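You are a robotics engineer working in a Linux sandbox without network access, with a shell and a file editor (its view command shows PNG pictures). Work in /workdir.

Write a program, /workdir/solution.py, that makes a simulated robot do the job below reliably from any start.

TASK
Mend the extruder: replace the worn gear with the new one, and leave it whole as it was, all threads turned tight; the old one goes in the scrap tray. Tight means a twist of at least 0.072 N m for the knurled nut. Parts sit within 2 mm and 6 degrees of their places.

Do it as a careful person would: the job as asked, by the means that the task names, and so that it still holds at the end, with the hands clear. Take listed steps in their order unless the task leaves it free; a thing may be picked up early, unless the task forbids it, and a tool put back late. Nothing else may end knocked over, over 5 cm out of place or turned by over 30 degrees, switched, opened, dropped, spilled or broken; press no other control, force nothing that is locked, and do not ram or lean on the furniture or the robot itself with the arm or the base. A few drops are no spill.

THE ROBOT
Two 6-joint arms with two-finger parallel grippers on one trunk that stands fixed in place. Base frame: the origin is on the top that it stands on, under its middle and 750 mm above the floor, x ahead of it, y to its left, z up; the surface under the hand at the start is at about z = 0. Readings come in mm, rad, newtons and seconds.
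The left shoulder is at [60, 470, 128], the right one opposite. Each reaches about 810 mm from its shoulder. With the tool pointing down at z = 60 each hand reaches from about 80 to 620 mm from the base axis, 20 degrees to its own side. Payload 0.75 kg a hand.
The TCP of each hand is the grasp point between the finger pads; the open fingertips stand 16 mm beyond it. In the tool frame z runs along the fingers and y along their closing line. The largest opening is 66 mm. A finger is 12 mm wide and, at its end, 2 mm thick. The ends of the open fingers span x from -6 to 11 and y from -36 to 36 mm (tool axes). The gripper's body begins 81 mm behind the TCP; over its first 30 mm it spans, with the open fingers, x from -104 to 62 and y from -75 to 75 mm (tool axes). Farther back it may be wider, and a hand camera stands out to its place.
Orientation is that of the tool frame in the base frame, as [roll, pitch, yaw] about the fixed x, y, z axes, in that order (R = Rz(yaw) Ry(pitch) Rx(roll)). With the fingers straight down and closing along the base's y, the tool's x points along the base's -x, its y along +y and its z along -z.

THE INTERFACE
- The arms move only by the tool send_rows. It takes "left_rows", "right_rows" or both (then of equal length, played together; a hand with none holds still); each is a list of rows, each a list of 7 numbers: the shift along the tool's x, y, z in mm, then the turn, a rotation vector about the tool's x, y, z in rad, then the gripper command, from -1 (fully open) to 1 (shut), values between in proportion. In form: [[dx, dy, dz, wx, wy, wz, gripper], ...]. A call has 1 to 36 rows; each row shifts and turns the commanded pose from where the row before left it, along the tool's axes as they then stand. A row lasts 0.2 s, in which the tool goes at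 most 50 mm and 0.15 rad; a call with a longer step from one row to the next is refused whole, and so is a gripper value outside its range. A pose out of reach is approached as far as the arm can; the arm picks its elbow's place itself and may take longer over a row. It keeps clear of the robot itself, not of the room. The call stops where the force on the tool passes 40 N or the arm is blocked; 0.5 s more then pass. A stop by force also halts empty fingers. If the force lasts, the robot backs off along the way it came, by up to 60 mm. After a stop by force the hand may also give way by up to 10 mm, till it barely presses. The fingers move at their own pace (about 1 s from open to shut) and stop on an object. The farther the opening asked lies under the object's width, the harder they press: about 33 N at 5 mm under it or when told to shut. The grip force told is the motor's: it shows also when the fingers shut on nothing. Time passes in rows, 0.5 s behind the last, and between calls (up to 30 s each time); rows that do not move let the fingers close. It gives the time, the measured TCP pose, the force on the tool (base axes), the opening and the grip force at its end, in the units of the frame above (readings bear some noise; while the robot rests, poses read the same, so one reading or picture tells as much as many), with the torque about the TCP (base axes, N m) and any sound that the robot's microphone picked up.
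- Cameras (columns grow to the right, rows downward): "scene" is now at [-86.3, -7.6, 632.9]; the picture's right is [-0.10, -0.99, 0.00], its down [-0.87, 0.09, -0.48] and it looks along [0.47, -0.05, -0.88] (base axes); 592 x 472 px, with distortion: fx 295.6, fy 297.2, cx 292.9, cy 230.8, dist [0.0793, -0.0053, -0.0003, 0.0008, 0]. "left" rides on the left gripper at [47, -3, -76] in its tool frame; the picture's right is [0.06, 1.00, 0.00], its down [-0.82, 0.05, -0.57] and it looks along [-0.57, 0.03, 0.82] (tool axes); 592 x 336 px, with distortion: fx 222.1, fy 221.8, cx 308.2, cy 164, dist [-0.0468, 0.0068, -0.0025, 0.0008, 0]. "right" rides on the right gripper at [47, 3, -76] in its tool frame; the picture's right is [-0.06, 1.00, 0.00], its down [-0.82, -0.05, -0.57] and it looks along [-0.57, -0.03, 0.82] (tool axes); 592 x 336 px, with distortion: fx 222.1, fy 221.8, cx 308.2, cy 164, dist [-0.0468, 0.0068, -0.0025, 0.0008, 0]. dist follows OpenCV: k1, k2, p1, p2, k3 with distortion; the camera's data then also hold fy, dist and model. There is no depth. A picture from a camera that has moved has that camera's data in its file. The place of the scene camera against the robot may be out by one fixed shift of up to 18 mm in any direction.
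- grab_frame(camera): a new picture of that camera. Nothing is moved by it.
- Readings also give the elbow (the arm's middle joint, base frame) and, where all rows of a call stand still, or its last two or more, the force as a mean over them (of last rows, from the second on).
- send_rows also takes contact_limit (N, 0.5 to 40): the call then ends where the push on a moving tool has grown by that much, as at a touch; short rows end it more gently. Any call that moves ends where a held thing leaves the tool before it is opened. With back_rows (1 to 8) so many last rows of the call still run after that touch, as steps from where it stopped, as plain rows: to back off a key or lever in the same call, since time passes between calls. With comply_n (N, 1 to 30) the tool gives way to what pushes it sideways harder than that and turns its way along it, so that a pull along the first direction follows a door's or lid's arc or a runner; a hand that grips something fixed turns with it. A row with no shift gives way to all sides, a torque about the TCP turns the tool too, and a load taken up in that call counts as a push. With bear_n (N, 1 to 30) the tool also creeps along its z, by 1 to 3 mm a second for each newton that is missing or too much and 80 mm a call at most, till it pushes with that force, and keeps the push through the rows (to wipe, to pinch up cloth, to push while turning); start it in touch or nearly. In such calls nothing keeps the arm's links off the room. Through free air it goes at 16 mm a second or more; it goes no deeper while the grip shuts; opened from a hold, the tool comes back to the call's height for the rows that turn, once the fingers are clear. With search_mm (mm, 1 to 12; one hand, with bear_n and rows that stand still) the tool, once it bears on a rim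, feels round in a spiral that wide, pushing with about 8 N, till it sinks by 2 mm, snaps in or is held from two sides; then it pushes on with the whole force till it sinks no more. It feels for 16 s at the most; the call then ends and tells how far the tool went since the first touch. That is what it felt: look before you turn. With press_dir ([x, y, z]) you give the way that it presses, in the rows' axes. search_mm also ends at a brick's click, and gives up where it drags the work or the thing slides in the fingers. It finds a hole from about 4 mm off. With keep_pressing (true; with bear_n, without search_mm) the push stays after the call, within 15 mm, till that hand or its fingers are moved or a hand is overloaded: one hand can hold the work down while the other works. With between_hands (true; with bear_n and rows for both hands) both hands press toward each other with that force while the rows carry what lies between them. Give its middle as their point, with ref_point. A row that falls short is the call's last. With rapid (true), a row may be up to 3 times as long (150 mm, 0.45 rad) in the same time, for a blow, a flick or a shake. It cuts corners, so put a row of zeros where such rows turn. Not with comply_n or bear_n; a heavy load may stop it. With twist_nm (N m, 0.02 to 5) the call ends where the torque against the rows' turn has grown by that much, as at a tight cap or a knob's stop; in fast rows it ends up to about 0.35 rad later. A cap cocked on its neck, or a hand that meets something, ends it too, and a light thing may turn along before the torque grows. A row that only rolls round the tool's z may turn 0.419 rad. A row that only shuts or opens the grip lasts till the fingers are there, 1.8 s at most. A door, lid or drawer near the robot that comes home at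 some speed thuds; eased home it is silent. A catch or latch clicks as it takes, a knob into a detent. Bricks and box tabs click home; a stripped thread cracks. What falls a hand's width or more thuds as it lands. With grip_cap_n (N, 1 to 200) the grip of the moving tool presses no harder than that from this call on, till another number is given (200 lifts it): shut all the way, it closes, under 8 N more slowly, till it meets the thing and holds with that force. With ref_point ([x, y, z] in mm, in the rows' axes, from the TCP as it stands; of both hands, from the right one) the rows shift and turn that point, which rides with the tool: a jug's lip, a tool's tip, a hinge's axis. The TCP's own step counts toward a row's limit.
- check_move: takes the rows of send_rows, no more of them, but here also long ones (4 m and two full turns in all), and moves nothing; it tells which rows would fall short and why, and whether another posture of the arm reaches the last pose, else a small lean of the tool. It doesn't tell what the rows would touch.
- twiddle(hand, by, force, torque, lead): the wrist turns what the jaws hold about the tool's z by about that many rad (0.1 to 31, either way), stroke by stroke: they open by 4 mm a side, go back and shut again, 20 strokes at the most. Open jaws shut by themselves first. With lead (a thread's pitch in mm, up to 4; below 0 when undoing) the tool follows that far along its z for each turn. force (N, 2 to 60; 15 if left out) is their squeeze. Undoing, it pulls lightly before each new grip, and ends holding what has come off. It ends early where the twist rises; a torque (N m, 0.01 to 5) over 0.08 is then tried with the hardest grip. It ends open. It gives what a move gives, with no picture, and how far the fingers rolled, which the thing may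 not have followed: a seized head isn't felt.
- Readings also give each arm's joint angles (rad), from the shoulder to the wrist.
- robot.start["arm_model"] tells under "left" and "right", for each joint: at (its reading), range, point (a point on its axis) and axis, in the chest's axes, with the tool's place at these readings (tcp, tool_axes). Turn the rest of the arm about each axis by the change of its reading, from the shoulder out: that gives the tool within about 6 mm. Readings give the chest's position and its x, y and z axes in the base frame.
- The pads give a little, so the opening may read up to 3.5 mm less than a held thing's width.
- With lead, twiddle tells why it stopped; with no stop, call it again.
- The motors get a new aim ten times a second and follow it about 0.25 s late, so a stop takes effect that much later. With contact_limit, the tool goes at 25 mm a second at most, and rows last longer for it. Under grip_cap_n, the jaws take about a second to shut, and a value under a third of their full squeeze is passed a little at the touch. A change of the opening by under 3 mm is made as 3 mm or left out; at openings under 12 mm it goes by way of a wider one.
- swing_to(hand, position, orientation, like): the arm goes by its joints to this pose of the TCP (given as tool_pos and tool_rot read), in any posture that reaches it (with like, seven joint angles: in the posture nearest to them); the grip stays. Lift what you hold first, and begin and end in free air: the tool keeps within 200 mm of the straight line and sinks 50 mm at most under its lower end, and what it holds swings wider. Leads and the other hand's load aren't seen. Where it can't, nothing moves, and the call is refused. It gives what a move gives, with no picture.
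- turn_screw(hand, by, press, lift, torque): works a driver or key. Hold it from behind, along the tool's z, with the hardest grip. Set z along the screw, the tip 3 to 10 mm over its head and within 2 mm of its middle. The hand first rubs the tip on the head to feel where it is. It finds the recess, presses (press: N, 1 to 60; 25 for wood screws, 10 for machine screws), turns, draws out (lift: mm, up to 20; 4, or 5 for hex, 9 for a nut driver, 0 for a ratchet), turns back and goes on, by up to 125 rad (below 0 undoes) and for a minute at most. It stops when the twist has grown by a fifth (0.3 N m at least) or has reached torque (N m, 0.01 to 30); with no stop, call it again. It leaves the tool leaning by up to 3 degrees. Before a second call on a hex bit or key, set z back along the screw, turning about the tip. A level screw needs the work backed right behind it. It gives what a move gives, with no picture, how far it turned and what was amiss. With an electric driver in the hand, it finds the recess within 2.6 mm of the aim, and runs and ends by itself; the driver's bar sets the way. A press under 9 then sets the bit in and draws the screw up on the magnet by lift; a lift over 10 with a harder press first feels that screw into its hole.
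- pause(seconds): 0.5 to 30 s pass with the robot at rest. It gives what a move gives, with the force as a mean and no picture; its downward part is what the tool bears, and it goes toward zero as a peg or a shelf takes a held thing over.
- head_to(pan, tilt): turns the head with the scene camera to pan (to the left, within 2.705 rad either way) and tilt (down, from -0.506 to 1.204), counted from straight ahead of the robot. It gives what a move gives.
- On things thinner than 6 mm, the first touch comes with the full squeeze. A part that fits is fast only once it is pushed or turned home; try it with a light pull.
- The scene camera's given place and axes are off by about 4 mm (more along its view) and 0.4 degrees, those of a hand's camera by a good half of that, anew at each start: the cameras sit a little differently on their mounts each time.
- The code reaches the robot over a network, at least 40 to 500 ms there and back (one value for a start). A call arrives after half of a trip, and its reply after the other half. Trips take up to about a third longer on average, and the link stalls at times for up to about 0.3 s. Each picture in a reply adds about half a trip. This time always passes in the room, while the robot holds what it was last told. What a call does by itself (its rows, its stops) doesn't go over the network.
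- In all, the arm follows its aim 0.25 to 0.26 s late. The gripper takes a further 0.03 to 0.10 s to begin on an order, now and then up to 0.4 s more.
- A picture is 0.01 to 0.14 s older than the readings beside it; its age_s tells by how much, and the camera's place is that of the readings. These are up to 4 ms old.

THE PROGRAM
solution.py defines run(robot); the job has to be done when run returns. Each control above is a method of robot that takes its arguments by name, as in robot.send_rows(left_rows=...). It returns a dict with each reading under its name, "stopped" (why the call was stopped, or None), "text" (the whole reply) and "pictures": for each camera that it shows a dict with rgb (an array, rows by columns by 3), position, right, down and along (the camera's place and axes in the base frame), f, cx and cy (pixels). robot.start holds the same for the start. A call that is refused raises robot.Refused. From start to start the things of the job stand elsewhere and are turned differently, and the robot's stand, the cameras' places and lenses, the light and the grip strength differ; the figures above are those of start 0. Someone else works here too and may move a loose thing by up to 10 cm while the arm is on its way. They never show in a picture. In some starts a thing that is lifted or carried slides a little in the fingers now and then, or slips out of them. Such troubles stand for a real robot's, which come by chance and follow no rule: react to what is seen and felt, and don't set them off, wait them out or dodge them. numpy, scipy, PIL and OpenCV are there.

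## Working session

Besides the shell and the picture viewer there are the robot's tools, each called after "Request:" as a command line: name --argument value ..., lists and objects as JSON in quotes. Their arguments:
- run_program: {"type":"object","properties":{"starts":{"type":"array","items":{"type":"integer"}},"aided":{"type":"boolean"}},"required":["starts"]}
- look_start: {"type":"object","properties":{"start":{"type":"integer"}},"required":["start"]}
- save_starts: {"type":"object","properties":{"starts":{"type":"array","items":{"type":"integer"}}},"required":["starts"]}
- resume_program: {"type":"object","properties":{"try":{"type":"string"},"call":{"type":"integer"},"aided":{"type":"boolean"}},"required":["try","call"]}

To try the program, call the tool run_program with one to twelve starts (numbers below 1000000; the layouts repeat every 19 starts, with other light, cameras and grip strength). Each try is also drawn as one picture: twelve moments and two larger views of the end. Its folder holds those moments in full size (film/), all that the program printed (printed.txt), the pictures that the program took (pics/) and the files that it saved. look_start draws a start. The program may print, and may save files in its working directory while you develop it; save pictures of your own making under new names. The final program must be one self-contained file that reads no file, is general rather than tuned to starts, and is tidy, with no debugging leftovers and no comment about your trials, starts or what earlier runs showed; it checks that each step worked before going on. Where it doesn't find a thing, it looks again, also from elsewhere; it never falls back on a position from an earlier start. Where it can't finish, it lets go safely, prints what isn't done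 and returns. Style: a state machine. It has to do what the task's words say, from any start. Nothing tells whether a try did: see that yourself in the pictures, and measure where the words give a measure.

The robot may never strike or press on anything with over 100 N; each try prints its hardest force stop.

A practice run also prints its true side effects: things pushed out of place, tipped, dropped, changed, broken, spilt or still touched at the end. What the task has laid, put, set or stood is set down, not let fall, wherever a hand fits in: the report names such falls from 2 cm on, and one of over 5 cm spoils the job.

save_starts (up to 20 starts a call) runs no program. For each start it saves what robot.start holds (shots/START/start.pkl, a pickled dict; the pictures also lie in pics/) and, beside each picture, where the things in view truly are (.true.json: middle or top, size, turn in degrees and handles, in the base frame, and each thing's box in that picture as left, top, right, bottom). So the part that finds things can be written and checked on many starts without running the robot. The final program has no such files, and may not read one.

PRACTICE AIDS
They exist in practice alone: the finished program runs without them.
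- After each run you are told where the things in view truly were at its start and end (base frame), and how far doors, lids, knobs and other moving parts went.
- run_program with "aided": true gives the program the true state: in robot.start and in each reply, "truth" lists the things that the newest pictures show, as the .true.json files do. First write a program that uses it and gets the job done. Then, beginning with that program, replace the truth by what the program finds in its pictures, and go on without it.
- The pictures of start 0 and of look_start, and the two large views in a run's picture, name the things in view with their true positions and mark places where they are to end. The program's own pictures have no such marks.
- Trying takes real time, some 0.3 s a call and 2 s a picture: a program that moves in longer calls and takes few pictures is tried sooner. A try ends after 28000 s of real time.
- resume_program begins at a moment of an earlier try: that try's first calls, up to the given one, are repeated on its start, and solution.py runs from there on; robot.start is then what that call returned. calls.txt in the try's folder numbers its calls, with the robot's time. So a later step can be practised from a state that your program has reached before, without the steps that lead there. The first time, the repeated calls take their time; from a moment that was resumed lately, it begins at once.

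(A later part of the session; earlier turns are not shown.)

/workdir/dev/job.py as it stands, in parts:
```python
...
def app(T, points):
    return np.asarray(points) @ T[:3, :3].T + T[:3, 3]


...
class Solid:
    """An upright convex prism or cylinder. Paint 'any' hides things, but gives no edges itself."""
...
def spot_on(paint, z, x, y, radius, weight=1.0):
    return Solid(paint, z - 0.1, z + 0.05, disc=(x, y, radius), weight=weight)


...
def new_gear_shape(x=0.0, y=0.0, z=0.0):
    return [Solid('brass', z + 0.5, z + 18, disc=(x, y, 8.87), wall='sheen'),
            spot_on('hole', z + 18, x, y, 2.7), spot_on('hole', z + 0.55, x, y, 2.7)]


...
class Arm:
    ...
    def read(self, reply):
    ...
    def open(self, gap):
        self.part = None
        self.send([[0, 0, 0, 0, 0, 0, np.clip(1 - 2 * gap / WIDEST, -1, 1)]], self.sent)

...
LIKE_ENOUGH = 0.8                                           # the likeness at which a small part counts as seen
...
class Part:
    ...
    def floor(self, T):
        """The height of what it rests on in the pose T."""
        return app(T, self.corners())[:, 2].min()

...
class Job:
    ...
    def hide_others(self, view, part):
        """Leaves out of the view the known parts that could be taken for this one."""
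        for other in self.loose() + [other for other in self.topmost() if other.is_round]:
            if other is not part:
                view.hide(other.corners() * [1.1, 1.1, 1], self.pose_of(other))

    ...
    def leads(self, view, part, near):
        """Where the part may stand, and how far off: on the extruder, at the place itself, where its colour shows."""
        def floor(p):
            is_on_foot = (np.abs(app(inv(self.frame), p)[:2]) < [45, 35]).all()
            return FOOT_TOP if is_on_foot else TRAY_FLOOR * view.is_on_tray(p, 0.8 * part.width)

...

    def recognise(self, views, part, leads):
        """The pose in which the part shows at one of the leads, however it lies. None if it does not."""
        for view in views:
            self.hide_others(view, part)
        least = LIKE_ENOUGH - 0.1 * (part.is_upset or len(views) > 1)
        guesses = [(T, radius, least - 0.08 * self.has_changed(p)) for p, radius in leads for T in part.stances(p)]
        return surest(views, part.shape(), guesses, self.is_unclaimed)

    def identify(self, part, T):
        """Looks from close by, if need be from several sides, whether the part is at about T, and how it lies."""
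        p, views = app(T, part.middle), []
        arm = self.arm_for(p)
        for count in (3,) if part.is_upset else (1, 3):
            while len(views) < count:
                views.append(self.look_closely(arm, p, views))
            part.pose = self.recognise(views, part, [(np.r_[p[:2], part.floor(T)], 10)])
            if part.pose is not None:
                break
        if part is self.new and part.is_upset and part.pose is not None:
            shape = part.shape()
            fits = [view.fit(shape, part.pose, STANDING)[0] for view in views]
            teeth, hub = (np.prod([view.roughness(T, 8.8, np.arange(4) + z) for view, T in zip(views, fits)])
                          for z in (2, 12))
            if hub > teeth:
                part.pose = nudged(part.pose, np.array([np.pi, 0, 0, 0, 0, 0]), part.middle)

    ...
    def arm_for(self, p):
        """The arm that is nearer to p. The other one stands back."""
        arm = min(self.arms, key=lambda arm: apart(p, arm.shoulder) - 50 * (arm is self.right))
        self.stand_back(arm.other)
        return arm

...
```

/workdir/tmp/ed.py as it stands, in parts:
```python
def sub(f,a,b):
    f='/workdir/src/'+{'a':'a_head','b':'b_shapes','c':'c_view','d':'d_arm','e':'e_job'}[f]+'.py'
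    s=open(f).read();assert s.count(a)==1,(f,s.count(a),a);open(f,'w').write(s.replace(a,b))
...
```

```bash
cd /workdir; sed -n 520,1063p src/e_job.py
```

```text
        def over(z, heading):
            lean, short = part.righting(arm.hold)
            T = hand([0, 0, 0], heading) @ pose(turn([0, -lean, 0]))
            return pose(p=p + part.middle + [0, 0, z + 4 * bool(short)] - app(T @ arm.hold, part.middle)) @ T

        def has_room(heading):
            T = over(0, heading)
            if arm.ease(T) < 10 or arm.slack(over(30, heading)) < 10:
                return False
            x, y, z = (T @ arm.hold)[:3, 2]
            next_grips = (leaning(p + part.middle, np.arctan2(y, x) + a, LEANS[k]) for a, k in ((0, 0), (np.pi, -1)))
            return z > 0.75 or not part.must_stand or any(arm.ease(G) > 20 for G in next_grips)

        for p in places:
            headings = list(filter(has_room, ALL_ROUND))
            if headings:
                break
        else:
            raise Trouble(f'there is no free place for the {part.name}')
        heading = max(headings, key=lambda heading: arm.merit(over(0, heading)))
        arm.travel(over(30, heading))
        self.measure_hold(arm, arm.look())
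        arm.settle(over(6, heading), 1.5)
        if arm.glide(-24):
            raise Trouble(f'the {part.name} finds no ground')
        arm.relax()
        T = arm.tool() @ arm.hold
        if T[2, 2] < 0.98 or part.is_upset:
            part.lose(p)
        else:
            part.pose = upright([*T[:2, 3], p[2]], yaw_of(T))
        arm.back_off(part.width + 16)

    def stand_back(self, arm):
        p = np.array([190, 340 * arm.sign, 200])
        if np.linalg.norm(arm.aimed()[:3, 3] - p) > 20:
            arm.travel(hand(p, arm.bearing(p)))

    def stand_both_back(self):
        for arm in self.arms:
            self.stand_back(arm)

    def arm_for(self, p):
        """The arm that is nearer to p. The other one stands back."""
        arm = min(self.arms, key=lambda arm: apart(p, arm.shoulder) - 50 * (arm is self.right))
        self.stand_back(arm.other)
        return arm

    def height(self):
        """How high the part in the right hand is on the extruder."""
        return app(inv(self.frame) @ self.right.tool() @ self.right.hold, [0, 0, 0])[2]

    def grasp(self, part, yaw, deeper=0):
        """Takes hold of a part on the extruder."""
        arm = self.right
        arm.open(part.width + (6 if deeper else 12))
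        self.inspect(lambda: self.at_seat(part, yaw, 45))
        target = self.at_seat(part, yaw, part.lift) @ shift(x=-4 if deeper else -2)
        arm.settle(shift(z=max(part.tip - part.seat[2], 14)) @ target, 1.2)
        arm.settle(target, 0.7, 5)
        if not arm.glide(-deeper, 1.5):
            arm.relax()
        self.take(arm, part, self.pose_of(part))

    def draw_off(self, part, limit=LIGHT):
        """Lifts the part in the fingers straight off the extruder. False if it does not follow a light pull."""
        arm = self.right
        if not (arm.glide(6, 1.5, limit) and arm.glide(part.tip + 3 - self.height(), 3, limit + 2)):
            arm.relax()
            return False
        part.mounted, part.lift = False, 0.0
        arm.rise(CRUISE)
        return True

    def slide_on(self, part, yaw):
        """Lowers the held part over its shaft or studs as far as it goes with a light push."""
        arm, entry = self.right, 3 if part in self.nuts else 6

        def over(z):
            return self.frame @ upright([*part.seat[:2], z], yaw) @ inv(arm.hold)

        self.inspect(lambda: over(STUD_TIP + 28))
        for attempt, miss in enumerate(((0, 0), (0, 0), (1, 0), (-1, 0), (0, 1), (0, -1))):
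            arm.settle(over(part.tip + 7), 1.2)
            self.glance()
            arm.settle(over(part.tip + 2) @ shift(*miss), 0.4, 3)
            arm.glide(-4 - entry, 1)
            if self.height() < part.tip - entry + 0.15 * attempt:
                break
            arm.relax()
        else:
            raise Trouble(f'the {part.name} does not go on')
        for force in (HARD, SOFT):
            arm.shut(part.width, force)
            if arm.glide(part.seat[2] - self.height() - 14, 2, LIGHT + 2):
                raise Trouble(f'the {part.name} finds no seat')
            if self.height() < part.seat[2] + THREAD_LENGTH + 1.5:
                break
            arm.relax()
        part.mount(self.height() - part.seat[2])

    def press(self, part, most):
        """Presses on the part with the fingertips astride the shaft, until it snaps in or the force is reached."""
        arm, yaw = self.right, self.best_yaw(self.new)

        def astride(up):
            return self.at_seat(part, yaw, up + 2 * part.middle[2] + 16 - part.grip) @ shift(x=-3.6)

        arm.open(10)
        self.inspect(lambda: astride(25))
        arm.settle(astride(max(13, part.lift + 8)), 0.6)
        arm.glide(-6, 3)
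        arm.glide(-12 - part.lift)
        arm.aim = arm.q
        for force in range(10, 60, 3):
            if 'snap' in arm.sounds or arm.force[2] > most or (arm.aimed() - arm.tool())[2, 3] > 8:
                break
            arm.load(np.array([0, 0, -force]))
        arm.back_off(10)

    def swivel(self, angle):
        """Turns the extruder on the bench by the cover in the fingers."""
        arm = self.right
        arm.relax()
        before = yaw_of(arm.tool())
        arm.roll(-angle, 0.06)
        self.set_frame(self.frame @ upright([0, 0, 0], wrap(yaw_of(arm.tool()) - before)))
        arm.relax()

    def swivel_room(self, yaw, angle):
        """The room that the hand has on the cover, at this heading in the extruder's frame, in a turn by angle."""
        arm, T = self.right, self.at_seat(self.cover, yaw)
        stops = 300 * (WRIST_RANGE - abs(arm.unwound(T) + angle - arm.bearing(T[:3, 3])))
        return min(stops, *(arm.room(self.at_seat(self.cover, yaw + a)) for a in np.linspace(0, angle, 5)))

    # ---- holding down

    @staticmethod
    def at_post(frame, stud, heading, back=-1.5, up=0.0, lean=POST_LEAN):
        """The left tool's pose with the fingertips round a post, or so far back and up from there."""
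        return leaning(app(frame, [*stud, POST_GRIP + up]) - turn([0, 0, heading]) @ [back, 0, 0], heading, lean)

    def way_to_post(self, frame, stud, heading):
        """The poses through which the left hand comes: over the bench, for a look, in front of the post, at it."""
        return [hand([170, 50, 170], heading), self.at_post(frame, stud, heading, 70, 65, np.radians(35)),
                self.at_post(frame, stud, heading, 45, 15), self.at_post(frame, stud, heading)]

    def plan_hold(self, turns):
        """The best of these turns of the extruder, with the post and the headings of the left and the right hand."""
        plans = []
        for angle in turns:
            frame = self.frame @ upright([0, 0, 0], angle)
            for stud in STUDS:
                inward = np.arctan2(-stud[1], -stud[0])
                yaws = inward + np.radians([12, 0, -12])
                rooms = [min(self.right.room(self.at_seat(self.worn, yaw + angle)), 25) - k
                         for k, yaw in enumerate(yaws)]
                for aslant in np.radians([-36, -30, -24, -18, -12, 12, 18, 24, 30, 36]):
                    heading = self.left.bearing(app(frame, [*stud, 0])) + aslant
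                    skew = abs(wrap(heading - yaw_of(frame) - inward))
                    if skew < 0.4:
                        room = min(25, *(self.left.room(T) for T in self.way_to_post(frame, stud, heading)[1:]))
                        merit = room + max(rooms) - 10 * abs(angle) - 5 * bool(angle) - 4 * abs(aslant) - 80 * skew ** 2
                        plans.append((merit, angle, stud, heading, yaws[int(np.argmax(rooms))]))
        if not plans:
            raise Trouble('the left hand cannot get at a post')
        return max(plans, key=lambda plan: plan[0])[1:]

    def hold_down(self, stud, heading):
        arm = self.left
        arm.open(20)
        entry, lookout, _, _ = self.way_to_post(self.frame, stud, heading)
        arm.travel(entry)
        self.holding = stud, heading
        arm.go(lookout)
        frame, share = arm.look().find(self.extruder_shape(), [self.frame], 30, FREE)
        if share < GOOD_FIT:
            raise Trouble('the left hand does not see the extruder')
        _, _, front, there = self.way_to_post(frame, stud, heading)
        arm.settle(front, 3, 20)
        arm.settle(self.at_post(frame, stud, heading, 14), 1.2)
        arm.settle(there, 1, 5)
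        arm.open(12)
        if arm.glide(-34, 2):
            raise Trouble('the left hand finds no hold')
        arm.shut(8)
        self.keep_down()

    def keep_down(self):
        self.left.bear(turn([0, 0, self.holding[1]]) @ [2, 0, -22])

    def release_post(self):
        self.left.back_off(20)
        self.left.go(hand([170, 50, 170], self.holding[1]))
        self.holding = None

    def pull_off(self, yaw):
        """Pulls the worn gear off its shaft: steadily, and if the pads slip first, with ever sharper tugs."""
        arm, gear = self.right, self.worn
        self.grasp(gear, yaw)
        arm.sounds = ''
        for _ in range(10):
            if not arm.glide(1, 1, 30) or 'pop' in arm.sounds or arm.force[2] > -LIGHT:
                break
        is_free = 'pop' in arm.sounds or arm.force[2] > -LIGHT
        arm.relax()
        if is_free and self.draw_off(gear, 2 * LIGHT if 'pop' in arm.sounds else LIGHT):
            return
        for length in (60, 110, 145):
            self.keep_down()
            self.grasp(gear, yaw, 6)
            try:
                arm.tug(length, 55)
            except Slipped:
                if 'pop' in arm.sounds:
                    raise
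            else:
                gear.mounted = False
                return
        raise Trouble('the worn gear does not come off')

    # ---- nuts

    def stroke(self, nut, sense, force, longest=np.inf, **options):
        """Turns the nut by one stroke of the wrist (sense 1 is clockwise), and keeps hold.

        With the hardest grip the hand also bears down, so that the extruder does not turn along.
        Returns the angle, or None if the twist among the options ended the stroke.
        """
        arm = self.right
        low, span = arm.sweep(self.at_seat(nut, 0)[:3, 3])
        start, span = low + span * (sense > 0), min(span, longest)

        def grip(up=0.0, heading=start):
            return self.at_seat(nut, heading - yaw_of(self.frame), nut.lift + up)

        arm.open(STROKE_GAP)
        here = arm.aimed()
        if apart(here[:3, 3], grip()[:3, 3]) < 5 and here[2, 3] < grip(6)[2, 3]:
            self.inspect(lambda: grip(3, yaw_of(here)))
            arm.go(grip(3, yaw_of(here)))
            arm.roll(arm.unwound(arm.aimed()) - start)
        else:
            self.inspect(lambda: grip(28))
            arm.settle(grip(14), 1.2)
        arm.settle(grip(), 0.7, 5)
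        arm.shut(nut.width, force)
        if force == HARD:
            arm.load(np.array([0, 0, -7]))
        is_stopped = arm.roll(sense * span, **options)
        if arm.push.any():
            arm.load(np.zeros(3))
        if is_stopped:
            return None
        nut.lift = float(np.clip(nut.lift - sense * span * THREAD_PITCH / (2 * np.pi), 0, THREAD_LENGTH))
        return span

    def holds_twist(self, nut):
        """Turns the seated nut on with the hardest grip. True if it has stood the twist twice."""
        for twist in TIGHT_TWISTS:
            if all(self.stroke(nut, 1, HARD, 1.5, pace=0.06, twist_nm=twist) is None for _ in range(2)):
                return True
        return False

    # ---- states

    def stand_clear(self):
        for arm in self.arms:
            T = arm.aimed()
            arm.go(hand([min(T[0, 3] - 50, 230), T[1, 3], max(T[2, 3], 200)], yaw_of(T)))
            self.stand_back(arm)

    def locate(self):
        self.set_frame(self.find_large('extruder', self.extruder_shapes(), 70, 500, 3500))
        self.first_view = self.first_view or self.bench_view()

    def measure(self):
        guess = self.frame
        self.stand_back(self.left)
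        self.set_frame(self.survey(self.right, self.extruder_shape(), guess, 80))
        self.first_yaw = yaw_of(self.frame)
        self.scene_error += (guess - self.frame)[:3, 3] * [1, 1, 0]

    def measure_tray(self):
        guess = self.find_large('scrap tray', [SCRAP_SHAPE], 15, 5000, 14000)
        self.stand_back(self.right)
        self.scrap = self.survey(self.left, SCRAP_SHAPE, guess, 20)

    def search(self):
        part = self.missing()[0]
        if part.place is not None and apart(part.place, self.frame[:3, 3]) < 50:
            self.stand_back(self.left)
            self.right.open(WIDEST)
            lift = self.lift_seen(part)
            if lift is not None:
                return part.mount(lift)
        for arm in self.arms:
            arm.open(WIDEST)
        for p in self.likely_places(part):
            arm = self.arm_for(p)
            lookout = self.viewpoint(arm, p, CRUISE)
            if lookout is None:
                continue
            arm.travel(lookout)
            view = arm.look()
            T = self.recognise([view], part, self.leads(view, part, p))
            if T is not None:
                self.identify(part, T)
                if part.pose is not None:
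                    return
                self.dead_ends.append(app(T, part.middle))
                if part.place is None:
                    return part.lose(self.dead_ends[-1], False)
        self.dead_ends, part.is_upset = [], True
        raise Trouble(f'the {part.name} is nowhere to be seen')

    def rescue(self):
        """Stands a part that lies awkwardly on a free place, or brings it nearer to standing."""
        part = self.awkward()[0]
        arm = self.arm_for(part.pose[:3, 3])
        self.stand_both_back()
        places = self.free_places(part, self.roomy_side(), [arm])
        self.pick_up(arm, part)
        self.put_down(arm, places)

    def put_away(self):
        for arm in self.arms:
            part = arm.part
            if part:
                part.is_upset = True
                self.stand_both_back()
                self.put_down(arm, self.free_places(part, self.roomy_side(), [arm]))

    def take_off_nut(self):
        arm, nut = self.right, next(nut for nut in self.nuts if nut.mounted)
        self.stand_both_back()
        places = self.free_places(nut, self.frame[:3, 3], [arm])
        turns = nut.lift / THREAD_PITCH
        while turns < 2 * THREAD_LENGTH / THREAD_PITCH:
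            turns += self.stroke(nut, -1, SOFT if turns else HARD) / (2 * np.pi)
            if turns > THREAD_LENGTH / THREAD_PITCH + 0.5:
                arm.back_off(STROKE_GAP)
                self.grasp(nut, self.best_yaw(nut))
                if self.draw_off(nut):
                    return self.put_down(arm, places)
        raise Trouble('a nut does not come off')

    def take_off_cover(self):
        self.stand_both_back()
        places = self.free_places(self.cover, self.frame[:3, 3], [self.right])
        angle = self.plan_hold(np.radians(np.arange(-90, 91, 7.5)))[0]
        self.grasp(self.cover, max(self.cover.yaws, key=lambda yaw: self.swivel_room(yaw, angle)))
        if angle:
            self.swivel(angle)
        if not self.draw_off(self.cover):
            raise Trouble('the cover does not come off')
        self.put_down(self.right, places)

    def take_off_gear(self):
        arm, gear = self.right, self.worn
        self.stand_back(self.left)
        self.inspect(lambda: self.at_seat(gear, self.best_yaw(gear), 55))
        self.stand_back(arm)
        places = self.free_places(gear, np.array([190, 0]), self.arms)
        _, stud, heading, yaw = self.plan_hold([0.0])
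        self.hold_down(stud, heading)
        self.pull_off(yaw)
        self.release_post()
        self.stand_back(self.left)
        self.put_down(arm, places)

    def scrap_gear(self):
        self.fetch(self.left, self.worn)
        self.sight_tray()
        self.put_down(self.left, [app(self.scrap, [x, y, TRAY_FLOOR]) for x, y in ((0, 0), *square(15, 0))])

    def fit_gear(self):
        arm, gear = self.right, self.new
        self.fetch(arm, gear)
        arm.sounds = ''
        self.slide_on(gear, self.best_yaw(gear) + yaw_of(hand([0, 0, 0], 0) @ arm.hold))
        arm.back_off(gear.width + 10)

    def press_gear(self):
        gear = self.new
        try:
            self.press(gear, 37)
        finally:
            if 'snap' in self.right.sounds:
                gear.lift, gear.tight = 0.0, True
        if not gear.tight:
            raise Trouble('the new gear does not click home')

    def fit_cover(self):
        arm, cover = self.right, self.cover
        angle = wrap(self.first_yaw + DRAG - yaw_of(self.frame))
        self.fetch(arm, cover, room_later=lambda yaw: self.swivel_room(yaw, angle))
        self.slide_on(cover, 0.0)
        if abs(angle) > 2 * DRAG:
            self.swivel(angle)
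        arm.back_off(cover.width + 10)

    def press_cover(self):
        self.right.sounds = ''
        self.press(self.cover, 14)
        self.cover.lift = 0.0
        self.take_stock()

    def fit_nut(self):
        arm, nut = self.right, next(nut for nut in self.nuts if not nut.mounted)
        self.fetch(arm, nut)
        low, span = arm.sweep(self.at_seat(nut, 0)[:3, 3])
        self.slide_on(nut, low + span - yaw_of(self.frame) + yaw_of(hand([0, 0, 0], 0) @ arm.hold))
        nut.lift = THREAD_LENGTH
        arm.roll(span, grip_cap_n=SOFT)
        arm.relax()
        arm.open(STROKE_GAP)

    def screw_down(self):
        nut = next(nut for nut in self.nuts if nut.mounted and not nut.tight)
        turns = 0
        while turns < 2 * THREAD_LENGTH / THREAD_PITCH:
            force, pace = (SOFT, 0.4) if nut.lift > 1.5 else (FIRM, 0.16)
            angle = self.stroke(nut, 1, force, pace=pace, twist_nm=SEATED_TWIST)
            turns += (angle or np.pi) / (2 * np.pi)
            if angle is None and self.holds_twist(nut):
                nut.lift, nut.tight = 0.0, True
                return self.right.back_off(STROKE_GAP)
        raise Trouble('a nut does not get tight')

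    def take_stock(self):
        """Makes sure that the topmost parts are on the extruder, and sees how high they sit."""
        self.right.open(WIDEST)
        for part in self.topmost():
            if part is self.new and part.tight:
                continue
            lift = self.lift_seen(part)
            if lift is None:
                part.lose(app(self.frame, part.seat))
            elif lift > 2 or not part.tight:
                part.mount(lift)
                part.tight = False

    def check(self):
        self.take_stock()
        self.stand_back(self.right)
        self.sight_tray()
        self.left.open(WIDEST)
        self.spot(self.left, self.worn)
        self.stand_back(self.left)
        self.checked = all(nut.tight for nut in self.nuts) and self.is_scrapped()

    def free_hands(self):
        """Lets go of all that is fast, and lifts both hands clear."""
        for arm in self.arms:
            part = arm.part
            if arm.has_lost_part():
                arm.part = None
                part.lose(arm.tool()[:3, 3])
            if arm is self.left and self.holding:
                self.release_post()
            elif arm.tool()[2, 3] < CRUISE and (not arm.part or part.mounted):
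                arm.back_off(max(arm.gap + 8, STROKE_GAP) if arm.command == 1 else arm.gap)
            else:
                arm.relax()
                arm.travel(hand([*arm.aimed()[:2, 3], max(arm.aimed()[2, 3], CRUISE)], yaw_of(arm.aimed())))

    def recover(self):
        self.free_hands()
        if self.right.surveyed:
            self.stand_back(self.left)
            try:
                self.inspect(lambda: self.right.facing(app(self.frame, [0, 0, CRUISE + 25])))
            except Trouble:
                self.locate()
            self.put_away()
            if not self.missing():
                self.stand_back(self.left)
                self.take_stock()
        else:
            self.frame = None

    def give_up(self):
        for action in (self.free_hands, self.put_away):
            with suppress(*self.mishaps):
                action()
        for arm in self.arms:
            if arm.part:
                with suppress(*self.mishaps):
                    arm.glide(-250, 3)
                with suppress(*self.mishaps):
                    arm.back_off(arm.gap + 12)
            with suppress(*self.mishaps):
                self.stand_back(arm)
        goals = {'the worn gear is not in the scrap tray': self.scrap is not None and self.is_scrapped(),
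                 'the new gear is not home': self.new.tight,
                 'the cover is not back on': self.new.mounted and self.cover.mounted,
                 'the nuts are not both tight': all(nut.tight for nut in self.nuts),
                 'the last check is not passed': self.checked}
        print('Not done:', '; '.join(goal for goal, is_met in goals.items() if not is_met))

    # ---- the state machine

    def next_state(self):
        """The first step that is still to be done, or None."""
        nuts_on = [nut for nut in self.nuts if nut.mounted]
        steps = ((self.locate, lambda: self.frame is None),
                 (self.measure, lambda: not self.right.surveyed),
                 (self.measure_tray, lambda: self.scrap is None),
                 (self.search, self.missing),
                 (self.rescue, self.awkward),
                 (self.take_off_nut, lambda: self.worn.mounted and nuts_on),
                 (self.take_off_cover, lambda: self.worn.mounted and self.cover.mounted),
                 (self.take_off_gear, lambda: self.worn.mounted),
                 (self.scrap_gear, lambda: not self.is_scrapped()),
                 (self.fit_gear, lambda: not self.new.mounted),
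                 (self.press_gear, lambda: not self.new.tight),
                 (self.fit_cover, lambda: not self.cover.mounted),
                 (self.press_cover, lambda: self.cover.lift and not nuts_on),
                 (self.screw_down, lambda: any(not nut.tight for nut in nuts_on)),
                 (self.fit_nut, lambda: len(nuts_on) < len(self.nuts)),
                 (self.check, lambda: not self.checked))
        return next((state for state, is_due in steps if is_due()), None)

    def step(self, state):
        """Runs a state. Returns the next one, or None when the job has ended."""
        name = state.__name__
        self.visits[name] += 1
        if self.visits[name] > MOST_VISITS or self.troubles[name] >= MOST_TROUBLES:
            return self.give_up()
        try:
            state()
        except self.mishaps as trouble:
            print(f'Trouble in {name}: {trouble}')
            self.troubles[name] += 1
            return self.recover
        return self.next_state()


def run(robot):
    job = Job(robot)
    state = job.stand_clear
    while state:
        state = job.step(state)
```

```bash
cd /workdir; cmp solution.py tmp/solution_046.py && echo same; diff -r src tmp/src_v8 && echo srcsame; cat src/d_arm.py; cat tmp/ed.py; cat dev/build.sh
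```

```text
same
srcsame
# ---------------------------------------------------------------- the arms

JOINTS = [0, 1, 3, 4, 5, 6]                         # the six that move, among the seven readings
STIFFNESS = np.array([47, 265, 227, 45, 80, 10.4])      # N m / rad
TRAIL = np.array([4.5, 9, 8.5, 2.5, 2.5, 5]) / 1000     # how far friction holds each joint back, 320 mm out
WRIST_RANGE = 2.95
EASY_JOINTS = np.array([[-2.9, -1.6, 0.4, -1.3, 0.5, -2.8], [2.9, 1.05, 2.8, 1.3, 2.0, 2.8]])
REACH = 560                                         # from the shoulder's axis, with the fingers down
STRETCH = 595                                       # from the shoulder to the wrist
MAST = np.array([15, 0])
PAD = np.array([0, 0, 11])                          # where the fingertips hold, in the tool frame
HARD, FIRM, SOFT = 200, 20, 12                      # caps on the grip, N
LIGHT, BLOCKED = 7, 18                              # force readings that tell a touch, and an obstacle, from friction
WIDEST = 66
ALL_ROUND = np.arange(24) * np.pi / 12
LEANS = np.radians([-30, 0, 38])                    # how the hand can lean with its fingertips on the bench
MOST_ROWS = 36
REST = 3                                            # rows after which the joints have stopped creeping
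CRUISE = 135                                        # a TCP height at which a held part clears the extruder
CARRY = 62                                          # and one at which it clears the trays and the loose parts
LANE = 170                                          # how far ahead a hand can turn between the mast and the back row

# A finger's outline as its hand's camera sees it, from the root over the tip; y counts from the pad.
FINGER = np.array([[17.87, 24.7, -34.5], [8.6, 0.23, 16], [-1.37, -0.1, 15.07], [-27.15, 7.1, -54.2]])
FINGER_HULL = np.array([[9.5, -1, 18], [-4, -1, 18], [-31, -1, -60], [20, -1, -55], [9.5, 3, 18], [20, 40, -55]])
BOTH_FINGERS = np.vstack([(FINGER_HULL + [0, 8, 0]) * [1, side, 1] for side in (1, -1)])

# The gripper's body is a cross of rail, bracket and camera: its corners in the tool frame.
BODY = np.array([[-104, -20, -81], [-104, 20, -81], [-30, 75, -81], [30, 75, -81], [62, 20, -65], [62, -20, -65],
                 [30, -75, -81], [-30, -75, -81]])


def hand_hulls(narrow, wide):
    """The space that the hand takes as it comes with a wide gap and shuts to a narrow one, in the tool frame."""
    sections = (16, (-1.5, 9), 2.5), (-55, (-28, 21), 35), (-150, (-28, 21), 35)
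    finger = np.array([[x, y, z] for z, ends, thickness in sections for x in ends
                       for y in (narrow / 2, wide / 2 + thickness)])
    return [Hull(finger), Hull(finger * [1, -1, 1]), Hull(np.vstack([BODY, BODY - [0, 0, 100]]))]


def back_limit(y, z):
    """How far ahead the air is free: the leaflet on the right leans away, the equipment beside it stands upright."""
    return BACK_ROW + np.clip(0.58 * (z - 85), 0, 30 + 3 * max(-50 - y, 0))


def hand(p, heading):
    """The tool pointing down at p, with its camera looking along the heading."""
    return pose(turn([0, 0, heading]) @ np.diag([-1.0, 1, -1]), p)


def leaning(p, heading, lean):
    """The tool with its fingertips at p, swung up from pointing down toward the heading."""
    T = hand([0, 0, 0], heading) @ pose(turn([0, -lean, 0]))
    return pose(T[:3, :3], p - app(T, PAD + [3.6, 0, 0]))


class Chain:
    """The kinematics of an arm."""

    def __init__(self, model, chest):
        self.zero = np.array(model['at'])[JOINTS]
        self.points = np.array(model['point'])[JOINTS] + chest
        self.axes = unit(np.array(model['axis'])[JOINTS])
        self.home = pose(turn(rotvec(np.array(model['tool_axes']).T)), np.array(model['tcp']) + chest)

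    def links(self, q):
        T, points, axes = np.eye(4), [], []
        for point, axis, R in zip(self.points, self.axes, turn(self.axes * (q - self.zero)[:, None])):
            points.append(app(T, point))
            axes.append(T[:3, :3] @ axis)
            T = T @ pose(R, point - R @ point)
        return T @ self.home, np.array(points), np.array(axes)

    def tool(self, q):
        return self.links(q)[0]

    def solve(self, target, q):
        for _ in range(40):
            T, points, axes = self.links(q)
            error = np.r_[target[:3, 3] - T[:3, 3], 200 * rotvec(target[:3, :3] @ T[:3, :3].T)]
            if np.abs(error).max() < 1e-3:
                return q
            J = np.c_[np.cross(axes, T[:3, 3] - points), 200 * axes].T
            step = np.linalg.solve(J.T @ J + np.eye(6), J.T @ error)
            q = q + step * min(1, 0.5 / np.abs(step).max())
        raise Trouble('a pose is out of reach')


class Arm:
    """An arm with its hand and camera.

    The true joint angles are the readings plus offset, which a survey finds. The joints are soft:
    each order leads the aim by the droop, by the friction and by what a wanted push takes.
    """

    def __init__(self, robot, side):
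        self.robot, self.side = robot, side
        self.sign = 1 if side == 'left' else -1
        self.chain = Chain(robot.start['arm_model'][side], robot.start['chest position'])
        self.shoulder = self.chain.points[1]
        self.posts = {'mast': (MAST, 32, np.inf), 'foot': (self.shoulder, 80, np.inf)}
        self.offset, self.droop = np.zeros(6), np.zeros(6)
        mount = turn(np.radians([-26.89, -28.51, 90.23]))
        if side == 'left':
            mount = np.diag([1, -1, 1]) @ mount @ np.diag([-1, 1, 1])
        self.eye = pose(mount, [47, -2.8 * self.sign, -76.1])
        self.balance, self.surveyed = None, False
        self.command, self.part, self.hold, self.sounds = -1.0, None, None, ''
        self.other = None
        self.start_anew(robot.start)

    def start_anew(self, reply):
        """At the start and after any stop, an arm aims at the place where it is."""
        self.read(reply)
        self.aim, self.sent, self.push = self.q, self.q, np.zeros(3)

    def read(self, reply):
        def value(name):
            return reply[f'{self.side}_{name}']

        reading = pose(Rotation.from_euler('xyz', value('tool_rot')).as_matrix(), value('tool_pos'))
        self.q = self.chain.solve(reading, np.array(value('joint angles'))[JOINTS])
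        self.gap, self.force = value('finger_gap'), np.array(value('contact_force'))
        self.sounds += str(reply.get('heard') or '')

    def tool(self):
        return self.chain.tool(self.q + self.offset)

    def aimed(self):
        return self.chain.tool(self.aim + self.offset)

    # ---- room

    def bearing(self, p):
        return np.arctan2(p[1] - self.shoulder[1], p[0] - self.shoulder[0])

    def unwound(self, T):
        """The tool's heading, counted on from the one at which the wrist is in the middle of its range."""
        middle = self.bearing(T[:3, 3])
        return middle + wrap(yaw_of(T) - middle)

    def reaches(self, p):
        return 170 < apart(p, self.shoulder) < REACH

    def room(self, T, snug=False):
        """How far the hand and the forearm stay from the back row and the posts, and the wrist from its stops.

        A snug pose may come close to the extruder; the caller checks that against its true shape.
        """
        def clearance(outline, post):
            return -cv2.pointPolygonTest(np.float32(outline)[:, :2].copy(), (float(post[0]), float(post[1])), True)

        corners, wrist = app(T, BODY), app(T, [0, 0, -200])
        if np.linalg.norm(wrist - self.shoulder) > STRETCH:
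            return -100
        back = min(back_limit(y, z) - x for x, y, z in (*corners, wrist + [45, 0, 0]))
        posts = [clearance(corners, post) - radius for name, (post, radius, height) in self.posts.items()
                 if corners[:, 2].min() < height and not (snug and name == 'extruder')]
        forearm = clearance([T[:3, 3], wrist, self.shoulder, wrist], MAST) - 65
        stops = 300 * (WRIST_RANGE - abs(self.unwound(T) - self.bearing(T[:3, 3])))
        return min(back, forearm, stops, *posts)

    def slack(self, T):
        """How far the joints stay from their ends and from stretching out in a leaning pose, as mm at the hand."""
        if T[2, 2] < -0.98:
            return np.inf
        bearing = self.bearing(T[:3, 3])
        waist, wrist = -self.sign * np.array([bearing, bearing - self.unwound(T)])
        try:
            q = self.chain.solve(T, np.array([waist, 0.3, 1.5, 0, 1.3, wrist]))
        except Trouble:
            return -np.inf
        return 200 * np.minimum(q - EASY_JOINTS[0], EASY_JOINTS[1] - q).min()

    def ease(self, T, snug=False):
        room = self.room(T, snug)
        return room if room < 0 else min(room, self.slack(T))

    def winding(self, T):
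        return abs(self.unwound(T) - self.unwound(self.aimed()))

    def merit(self, T):
        """The best tool pose is one with ample room that takes little turning."""
        return min(self.ease(T), 35) - 2 * self.winding(T)

    def best(self, poses):
        return max(poses, key=self.merit)

    def facing(self, p):
        """The tool pointing down at p, in the best heading."""
        return self.best([hand(p, heading) for heading in ALL_ROUND])

    def sweep(self, p, longest=22):
        """The lowest heading and the length of the longest stroke at p that has room."""
        middle = self.bearing(p)
        headings = middle + np.arange(-11, 12) * np.pi / 12.5
        rooms = np.array([min(self.room(hand(p, heading)), 25) for heading in headings])

        def merit(ends):
            first, last = ends
            return rooms[first:last + 1].min() + 1.5 * (last - first) - 0.05 * abs(first + last - 22)

        spans = [(first, first + steps) for steps in range(6, longest + 1) for first in range(len(headings) - steps)]
        first, last = max(spans, key=merit)
        return headings[first], headings[last] - headings[first]

    # ---- moves

    def send(self, rows, order, **options):
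        """Plays rows that lead to the joint order. True if a twist that was asked for has ended them."""
        rows = [[float(value) for value in row] for row in rows]
        reply = self.robot.send_rows(**{f'{self.side}_rows': rows}, **options)
        self.read(reply)
        self.sent, self.command, stop = order, rows[-1][6], reply['stopped']
        if 'out of reach' in reply['text'] and np.abs(self.q - order).max() > 0.08:
            stop = 'it fell short'
        if stop:
            reply = self.robot.pause(seconds=1)
            self.start_anew(reply)
            self.other.start_anew(reply)
        if self.has_lost_part():
            raise Slipped(f'the {self.part.name} has slipped out')
        if stop and not ('twist_nm' in options and 'torque grew' in stop):
            raise Trouble(f'the {self.side} arm was stopped: {stop}')
        return bool(stop)

    def has_lost_part(self):
        return self.part is not None and self.gap < self.part.width - 8

    def order(self, aim, way, lead=1):
        """The joint order that brings the joints to aim, each from the side that way tells."""
        T, points, axes = self.chain.links(aim + self.offset)
        trail = TRAIL * [1, apart(points[4], self.shoulder) / 320, 1, 1, 1, 1]
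        torques = np.cross(axes, app(T, PAD) - points) @ self.push / 1000
        return aim - self.droop + lead * trail * np.clip(way / 0.001, -1, 1) + torques / STIFFNESS

    def obey(self, orders):
        """Sends joint orders, with as many rows for each as its step takes."""
        steps = [self.sent]
        for order in orders:
            step = inv(self.chain.tool(steps[-1])) @ self.chain.tool(order)
            count = int(max(np.linalg.norm(step[:3, 3]) / 45, np.linalg.norm(rotvec(step[:3, :3])) / 0.14,
                            np.abs(order - steps[-1]).max() / 0.3)) + 1
            steps += list(np.linspace(steps[-1], order, count + 1)[1:])
        for first in range(0, len(steps) - 1, MOST_ROWS):
            batch = steps[first:first + MOST_ROWS + 1]
            poses = [self.chain.tool(q) for q in batch]
            moves = [inv(a) @ b for a, b in zip(poses, poses[1:])]
            self.send([[*D[:3, 3], *rotvec(D[:3, :3]), self.command] for D in moves], batch[-1])

    def play(self, aims, rest=0):
        orders = [self.order(b, b - a) for a, b in zip([self.aim, *aims], aims)]
        self.aim = aims[-1]
        self.obey(orders + orders[-1:] * rest)

    def poses(self, start, target, pace):
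        """Tool poses on the straight way, with the heading turned the way that the wrist can go."""
        a, b = self.unwound(start), self.unwound(target)
        lean = turn([0, 0, -a]) @ start[:3, :3]
        tip = rotvec(turn([0, 0, -b]) @ target[:3, :3] @ lean.T)
        way = target[:3, 3] - start[:3, 3]
        count = int(np.ceil(max(np.linalg.norm(way) / pace, np.hypot(b - a, np.linalg.norm(tip)) / 0.12, 1)))
        return [pose(turn([0, 0, a + f * (b - a)]) @ turn(f * tip) @ lean, start[:3, 3] + f * way)
                for f in np.arange(1, count + 1) / count]

    def line(self, *targets, pace=30):
        """The joint aims that lead straight to each target in turn."""
        start, q, aims = self.aimed(), self.aim + self.offset, []
        for target in targets:
            for T in self.poses(start, target, pace):
                q = self.chain.solve(T, q)
                aims.append(q - self.offset)
            start = target
        return aims

    def route(self, target):
        """The joint aims that lead to the target over everything on the bench. A part is carried gently and low."""
        start, pace = self.aimed(), 15 if self.part else 30
        if apart(start[:3, 3], target[:3, 3]) < 15 and self.winding(target) < 0.2:
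            return self.line(target, pace=pace)
        is_low = self.part is not None and max(start[2, 2], target[2, 2]) < -0.98

        def aloft(T):
            p, along = T[:3, 3], T[:3, 2]
            if is_low:
                z = np.clip(CRUISE - 3 * (apart(p, self.posts['extruder'][0]) - 85), CARRY, CRUISE)
                return hand([*p[:2], z], yaw_of(T))
            return hand(p + along * max(CRUISE - p[2], 0) / min(along[2], -0.7), yaw_of(T))

        up, over = aloft(start), aloft(target)
        lane = [hand([LANE, np.clip(T[1, 3], -250, 250), T[2, 3]], yaw_of(T)) for T in (up, over)]
        ways = [[aloft(T) for a, b in zip(way, way[1:]) for T in self.poses(a, b, 0.99 * pace)]
                for way in ([up, over], [up, *lane, over])]
        return self.line(up, *max(ways, key=lambda way: min(10, *map(self.room, way))), target, pace=pace)

    def go(self, *targets, pace=30):
        self.play(self.line(*targets, pace=pace))

    def travel(self, target):
        self.play(self.route(target))

    def rise(self, z):
        T = self.aimed()
        self.go(shift(z=max(z - T[2, 3], 0)) @ T, pace=15)

    def settle(self, target, within=0.5, pace=10):
        """Brings the fingertips to within so many mm of the target, as a rule. They must be free."""
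        droop, lead, miss = self.droop, np.ones(6), np.zeros(6)
        self.play(self.line(target, pace=pace), REST)
        for attempt in range(14):
            error = app(self.tool(), PAD) - app(target, PAD)
            if np.linalg.norm(self.force) > BLOCKED or np.abs(self.droop - droop).max() > 0.06:
                break
            self.droop = self.droop + (self.q - self.aim) * (0.4 if attempt else 0.8)
            if np.hypot(*error[:2]) < within * (1 + attempt / 10) and abs(error[2]) < 2 * within:
                return
            has_overshot = np.sign(miss) * (self.aim - self.q) < -0.003
            miss, lead = self.aim - self.q, lead * (1 - 0.3 * has_overshot)
            self.obey([self.order(self.aim, miss / 2, lead)] * REST)
        if np.linalg.norm(error) > 2 + 2 * within or np.linalg.norm(self.force) > BLOCKED:
            self.droop = droop
            raise Trouble(f'the {self.side} hand does not get to its place')

    def glide(self, dz, step=2.0, limit=LIGHT):
        """Goes up or down step by step. False if it meets the limit (N) on the way."""
        count = int(np.ceil(abs(dz) / step))
        for _ in range(count):
            self.go(shift(z=dz / count) @ self.aimed(), pace=1.5)
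            if -np.sign(dz) * self.force[2] > limit:
                return False
        return True

    def load(self, push):
        """Changes gently to the orders that make the fingertips press with this force."""
        count, self.push = int(np.linalg.norm(push - self.push) / 4) + 1, np.array(push, float)
        self.obey(np.linspace(self.sent, self.order(self.aim, np.zeros(6)), count + 1)[1:])

    def bear(self, force):
        """Makes the fingertips press with this force from where they are."""
        self.aim = self.q
        self.load(force)
        for _ in range(4):
            if np.linalg.norm(force + self.force) > 2.5:
                self.load(self.push + [0.2, 0.2, 0.5] * (force + self.force))

    def relax(self):
        """Takes the strain off the hand where it is."""
        self.aim = self.q
        self.load(np.zeros(3))

    def tug(self, length, rise):
        """A short sharp pull along the fingers, which ends so far up."""
        order, self.aim = (self.chain.solve(self.chain.tool(q) @ shift(z=-rise), q) for q in (self.sent, self.aim))
        self.send([[0, 0, -length, 0, 0, 0, 1], [0, 0, length - rise, 0, 0, 0, 1]], order, rapid=True)

    def roll(self, angle, pace=0.4, **options):
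        """Turns the tool about its axis, clockwise from above."""
        count = int(np.clip(np.ceil(abs(angle) / pace), 1, MOST_ROWS))
        change = np.array([0, 0, 0, 0, 0, angle])
        order = self.chain.solve(self.chain.tool(self.sent) @ upright([0, 0, 0], angle), self.sent + change)
        self.aim = self.aim + change
        return self.send([[0, 0, 0, 0, 0, angle / count, self.command]] * count, order, **options)

    def back_off(self, gap):
        """Opens the fingers to the gap, and draws them back along their length."""
        self.relax()
        self.open(gap)
        self.go(self.aimed() @ shift(z=-15), pace=5)
        self.go(self.aimed() @ shift(z=-35), pace=15)

    # ---- fingers

    def open(self, gap):
        self.part = None
        self.send([[0, 0, 0, 0, 0, 0, np.clip(1 - 2 * gap / WIDEST, -1, 1)]], self.sent)

    def shut(self, width, force=HARD):
        self.send([[0, 0, 0, 0, 0, 0, 1]], self.sent, grip_cap_n=force)
        if self.gap > width + 0.5:
            self.read(self.robot.pause(seconds=1))
        if not width - 4.5 < self.gap < width + 2:
            raise Trouble(f'the fingers shut to {self.gap:.1f} mm, not {width:.0f} mm')

    # ---- camera

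    def look(self):
        self.read(self.robot.pause(seconds=0.5))
        picture = self.robot.grab_frame(camera=self.side)['pictures'][self.side]
        view = View(picture, self.tool() @ self.eye, self.balance)
        view.q, view.gap = self.q, self.gap
        for side in (1, -1):
            view.hide((FINGER_HULL + [0, self.gap / 2, 0]) * [1, side, 1], self.tool())
        return view

    def hide_in(self, view):
        """Leaves the arm out of another camera's view."""
        T, points, _ = self.chain.links(self.q + self.offset)
        cube = 45 * (2 * np.array(list(np.ndindex(2, 2, 2))) - 1)
        view.hide(np.vstack([BODY * [1.3, 1.3, 1], BODY * [1.3, 1.3, 2], cube * [0.5, 1.1, 0.6]]), T)
        for a, b in zip(points[1:], points[2:]):
            view.hide(np.vstack([a + cube, b + cube]), np.eye(4))

    def fit_eye(self, views):
        """Finds how the camera sits on the hand from the fingers' outlines."""
        def outline(gap):
            spans = np.linspace(0.35, 0.96, 30), np.linspace(0.25, 0.75, 8), np.linspace(0.03, 0.85, 40)
            edges = [((a + f[:, None] * (b - a) + [0, gap / 2, 0]) * [1, side, 1],
                      np.tile(unit(b - a) * [side, 1, side], (len(f), 1)))
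                     for side in (1, -1) for a, b, f in zip(FINGER, FINGER[1:], spans)]
            return (np.vstack(column) for column in zip(*edges))

        def pixels(view, P, x):
            return view.project(P, view.camera @ inv(nudged(self.eye, x, np.zeros(3))))

        x = np.zeros(6)
        for reach in (12, 10, 8, 6, 4, 3, 2, 2):
            sets, weights = [], []
            for view in views:
                P, along = outline(view.gap)
                at = pixels(view, P, x)
                normals = unit(pixels(view, P + 0.1 * along, x) - at)[:, ::-1] * [1, -1]
                seen, strength = view.edges_near(at, normals, np.tile(TINTS['bore'], (len(P), 1)), reach)
                sets.append((view, P, seen, normals))
                weights.append((strength > 0.9) * 0.45 / len(views))

            def residuals(x):
                return np.concatenate([((pixels(view, P, x) - seen) * n).sum(1) for view, P, seen, n in sets])

            x = robust_fit(residuals, x, np.concatenate(weights), np.array([0.005] * 3 + [3, 3, 2.5]), reach)
        self.eye = nudged(self.eye, x, np.zeros(3))

    def fit_offsets(self, sightings, top, yaw):
        """Finds the joints' offsets from (view, pose) pairs of one thing that stands at this yaw. Returns its pose."""
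        seen = [(view.q, inv(view.camera) @ T) for view, T in sightings]

        def unknowns(x):
            return upright(x[6:9], x[9]), nudged(self.eye, x[10:], np.zeros(3))

        def residuals(x):
            T, eye = unknowns(x)
            errors = [inv(M) @ inv(self.chain.tool(q + x[:6]) @ eye) @ T for q, M in seen]
            misfit = [np.r_[(app(D, top) - top) / [0.3, 0.3, 0.5], rotvec(D[:3, :3]) / 0.004] for D in errors]
            return np.r_[np.ravel(misfit), x[:6] / np.radians([2, 0.7, 0.7, 4, 4, 4]), x[8] / 0.2,
                         wrap(x[9] - yaw) / 0.01, x[10:13] / 0.002, x[13:] / 0.25]

        last = sightings[-1][1]
        start = np.r_[self.offset, last[:2, 3], 0, yaw_of(last), np.zeros(6)]
        result = least_squares(residuals, start, x_scale='jac', loss='soft_l1')
        if np.median(np.abs(result.fun)) > 1.5:
            raise Trouble(f'the views of the {self.side} hand do not agree')
        self.offset, self.surveyed = result.x[:6], True
        T, self.eye = unknowns(result.x)
        return T


def sub(f,a,b):
    f='/workdir/src/'+{'a':'a_head','b':'b_shapes','c':'c_view','d':'d_arm','e':'e_job'}[f]+'.py'
    s=open(f).read();assert s.count(a)==1,(f,s.count(a),a);open(f,'w').write(s.replace(a,b))
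def between(f,a,b,new):
    f='/workdir/src/'+{'a':'a_head','b':'b_shapes','c':'c_view','d':'d_arm','e':'e_job'}[f]+'.py'
    s=open(f).read();assert s.count(a)==1,(f,s.count(a),a);i=s.index(a);j=s.index(b,i) if b else len(s);open(f,'w').write(s[:i]+new+s[j:])
cd /workdir/src; cat [a-z]_*.py > ../dev/job.py
```

```bash
cd /workdir/tmp; cat > e99.py <<'EOF'
from ed import *
sub('b', """    return [Solid('brass', z + 0.5, z + 18, disc=(x, y, 8.87), wall='sheen'),
            spot_on('hole', z + 18, x, y, 2.7), spot_on('hole', z + 0.55, x, y, 2.7)]""",
"""    return [Solid('brass', z + 0.5, z + 18, disc=(x, y, 9.0), wall='sheen'),
            spot_on('hole', z + 18, x, y, 2.4, 0.3), spot_on('hole', z + 0.55, x, y, 2.4, 0.3)]""")
sub('e', """    def recognise(self, views, part, leads):
        \"\"\"The pose in which the part shows at one of the leads, however it lies. None if it does not.\"\"\"
        for view in views:
            self.hide_others(view, part)
        least = LIKE_ENOUGH - 0.1 * (part.is_upset or len(views) > 1)
""", """    def recognise(self, views, part, leads, least):
        \"\"\"The pose in which the part shows at one of the leads, however it lies. None if it does not.\"\"\"
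        for view in views:
            self.hide_others(view, part)
""")
sub('e', """    def identify(self, part, T):
        \"\"\"Looks from close by, if need be from several sides, whether the part is at about T, and how it lies.\"\"\"
        p, views = app(T, part.middle), []
        arm = self.arm_for(p)
""", """    def identify(self, part, T, finder):
        \"\"\"Looks from close by whether the part is at about T, where the arm finder saw it, and how it lies.\"\"\"
        p, views = app(T, part.middle), []
        arm = self.arm_for(p)
        lead = np.r_[p[:2], part.floor(T)], 10 if arm is finder else 22
""")
sub('e', """            part.pose = self.recognise(views, part, [(np.r_[p[:2], part.floor(T)], 10)])
""", """            part.pose = self.recognise(views, part, [lead], LIKE_ENOUGH - 0.1 * (count > 1))
""")
sub('e', """            T = self.recognise([view], part, self.leads(view, part, p))
            if T is not None:
                self.identify(part, T)
""", """            T = self.recognise([view], part, self.leads(view, part, p), LIKE_ENOUGH - 0.1)
            if T is not None:
                self.identify(part, T, arm)
""")
EOF
python3 e99.py; cd ..; sh dev/build.sh; python3 tmp/smoke.py; diff dev/job.py solution.py; grep -n "recognise\|identify" dev/wrap.py; cat tmp/s2.py; cat tmp/proof.py
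```

```text
undefined set()
attrs set()
unused {'__init__', 'run'}
long lines []
173,174c173,174
<     return [Solid('brass', z + 0.5, z + 18, disc=(x, y, 9.0), wall='sheen'),
<             spot_on('hole', z + 18, x, y, 2.4, 0.3), spot_on('hole', z + 0.55, x, y, 2.4, 0.3)]
---
>     return [Solid('brass', z + 0.5, z + 18, disc=(x, y, 8.87), wall='sheen'),
>             spot_on('hole', z + 18, x, y, 2.7), spot_on('hole', z + 0.55, x, y, 2.7)]
1360c1360
<     def recognise(self, views, part, leads, least):
---
>     def recognise(self, views, part, leads):
1363a1364
>         least = LIKE_ENOUGH - 0.1 * (part.is_upset or len(views) > 1)
1367,1368c1368,1369
<     def identify(self, part, T, finder):
<         """Looks from close by whether the part is at about T, where the arm finder saw it, and how it lies."""
---
>     def identify(self, part, T):
>         """Looks from close by, if need be from several sides, whether the part is at about T, and how it lies."""
1371d1371
<         lead = np.r_[p[:2], part.floor(T)], 10 if arm is finder else 22
1375c1375
<             part.pose = self.recognise(views, part, [lead], LIKE_ENOUGH - 0.1 * (count > 1))
---
>             part.pose = self.recognise(views, part, [(np.r_[p[:2], part.floor(T)], 10)])
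1802c1802
<             T = self.recognise([view], part, self.leads(view, part, p), LIKE_ENOUGH - 0.1)
---
>             T = self.recognise([view], part, self.leads(view, part, p))
1804c1804
<                 self.identify(part, T, arm)
---
>                 self.identify(part, T)
45:    hook(Job,'recognise',lambda s,a,k,r,n:say(' recognise',['v%s'%getattr(v,'id','-') for v in a[0]],a[1].name,None if r is None else (app(r,a[1].middle),r[:3,2],[round(v.likeness(a[1].shape(),v.fit(a[1].shape(),r,STANDING)[0])[0],2) for v in a[0]])))
import sys,glob,re
for d in sorted(glob.glob(f'/workdir/runs/{sys.argv[1]}_*'),key=lambda d:int(d.split('start')[1])):
    if len(sys.argv)>2 and d.split('start')[1] not in sys.argv[2:]:continue
    out=[];last=None
    for l in open(d+'/say.txt'):
        m=re.match(r'\[(\d+) (\d+)s\] +(.*)',l)
        if not m:
            if re.match(r'\w[\w.]*(Error|Trouble|Slipped|Refused)',l):out.append(l.strip())
            continue
        n,t=m[1],m[3]
        if t.startswith('INJECTED'):x='INJ '+re.sub(r' \[.*','',t[9:])
        elif t.startswith('lies'):x=re.sub(r"\.0|'[a-z ]+', ",'',t)
        elif t.startswith('Trouble'):x=re.sub(r'Trouble in |the |\(right hand\)|; the commanded.*|stopped in','',t)[:70]
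        elif t.startswith('Not done'):x='NOT DONE'
        elif t.startswith('STATE check'):x='check'
        else:continue
        if x==last:out[-1]+='+'
        else:out.append(n+' '+x)
        last=x
    print(d.split('/')[-1],'|',' ; '.join(out[:int(14)]),'...' if len(out)>14 else '')
# per try: the new gear on its shaft before pressing, the last look at the nuts, the last look into the tray
from pj import *
import re
ims=[]
for d in sorted(glob.glob(f'/workdir/runs/{sys.argv[1]}_*'),key=lambda d:int(d.split('start')[1])):
    run=d.split('/')[-1];N=sorted((int(re.match(r'\d+',os.path.basename(f))[0]),f) for f in glob.glob(d+'/pics/*.png'))
    R=[n for n,f in N if f.endswith('right.png')];L=[n for n,f in N if f.endswith('left.png')]
    last=pic(run,R[-1]);P=np.array(last['position'])+np.array(last['along'])*130
    def crop(n,c,size=170):
        p=pic(run,n);return tag(zoom(p,*(np.array(c)-size/2),size,size,140.5/size,0.85)[:140,:140].copy(),'')
    best=None
    for n in R:
        if n<0.5*R[-1] or n>0.85*R[-1]:continue
        p=pic(run,n)
        if not 175<p['position'][2]<215:continue
        v=View(p,campose(p));m=cv2.erode(np.uint8(v.like['brass']>.5),np.ones((3,3)));red=cv2.blur(v.like['red'],(61,61))
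        k,lab,st,cen=cv2.connectedComponentsWithStats(m)
        for i in range(1,k):
            if 250<st[i,4]<1400 and red[int(cen[i][1]),int(cen[i][0])]>.2 and 100<cen[i][0]<500 and cen[i][1]<150:best=(n,cen[i])
    a=crop(*best,130) if best else np.zeros((140,140,3),np.uint8)
    ims+=[tag(a,run[9:]),crop(R[-1],(305,95),190),crop(L[-1],(305,110),200)]
sheet(ims,9)
```

```bash
cd /workdir; cp dev/job.py solution.py; cp solution.py tmp/solution_047.py; cp -r src tmp/src_v9; python3 -c "import ast;ast.parse(open('solution.py').read());print('ok')"
```

```text
ok
```

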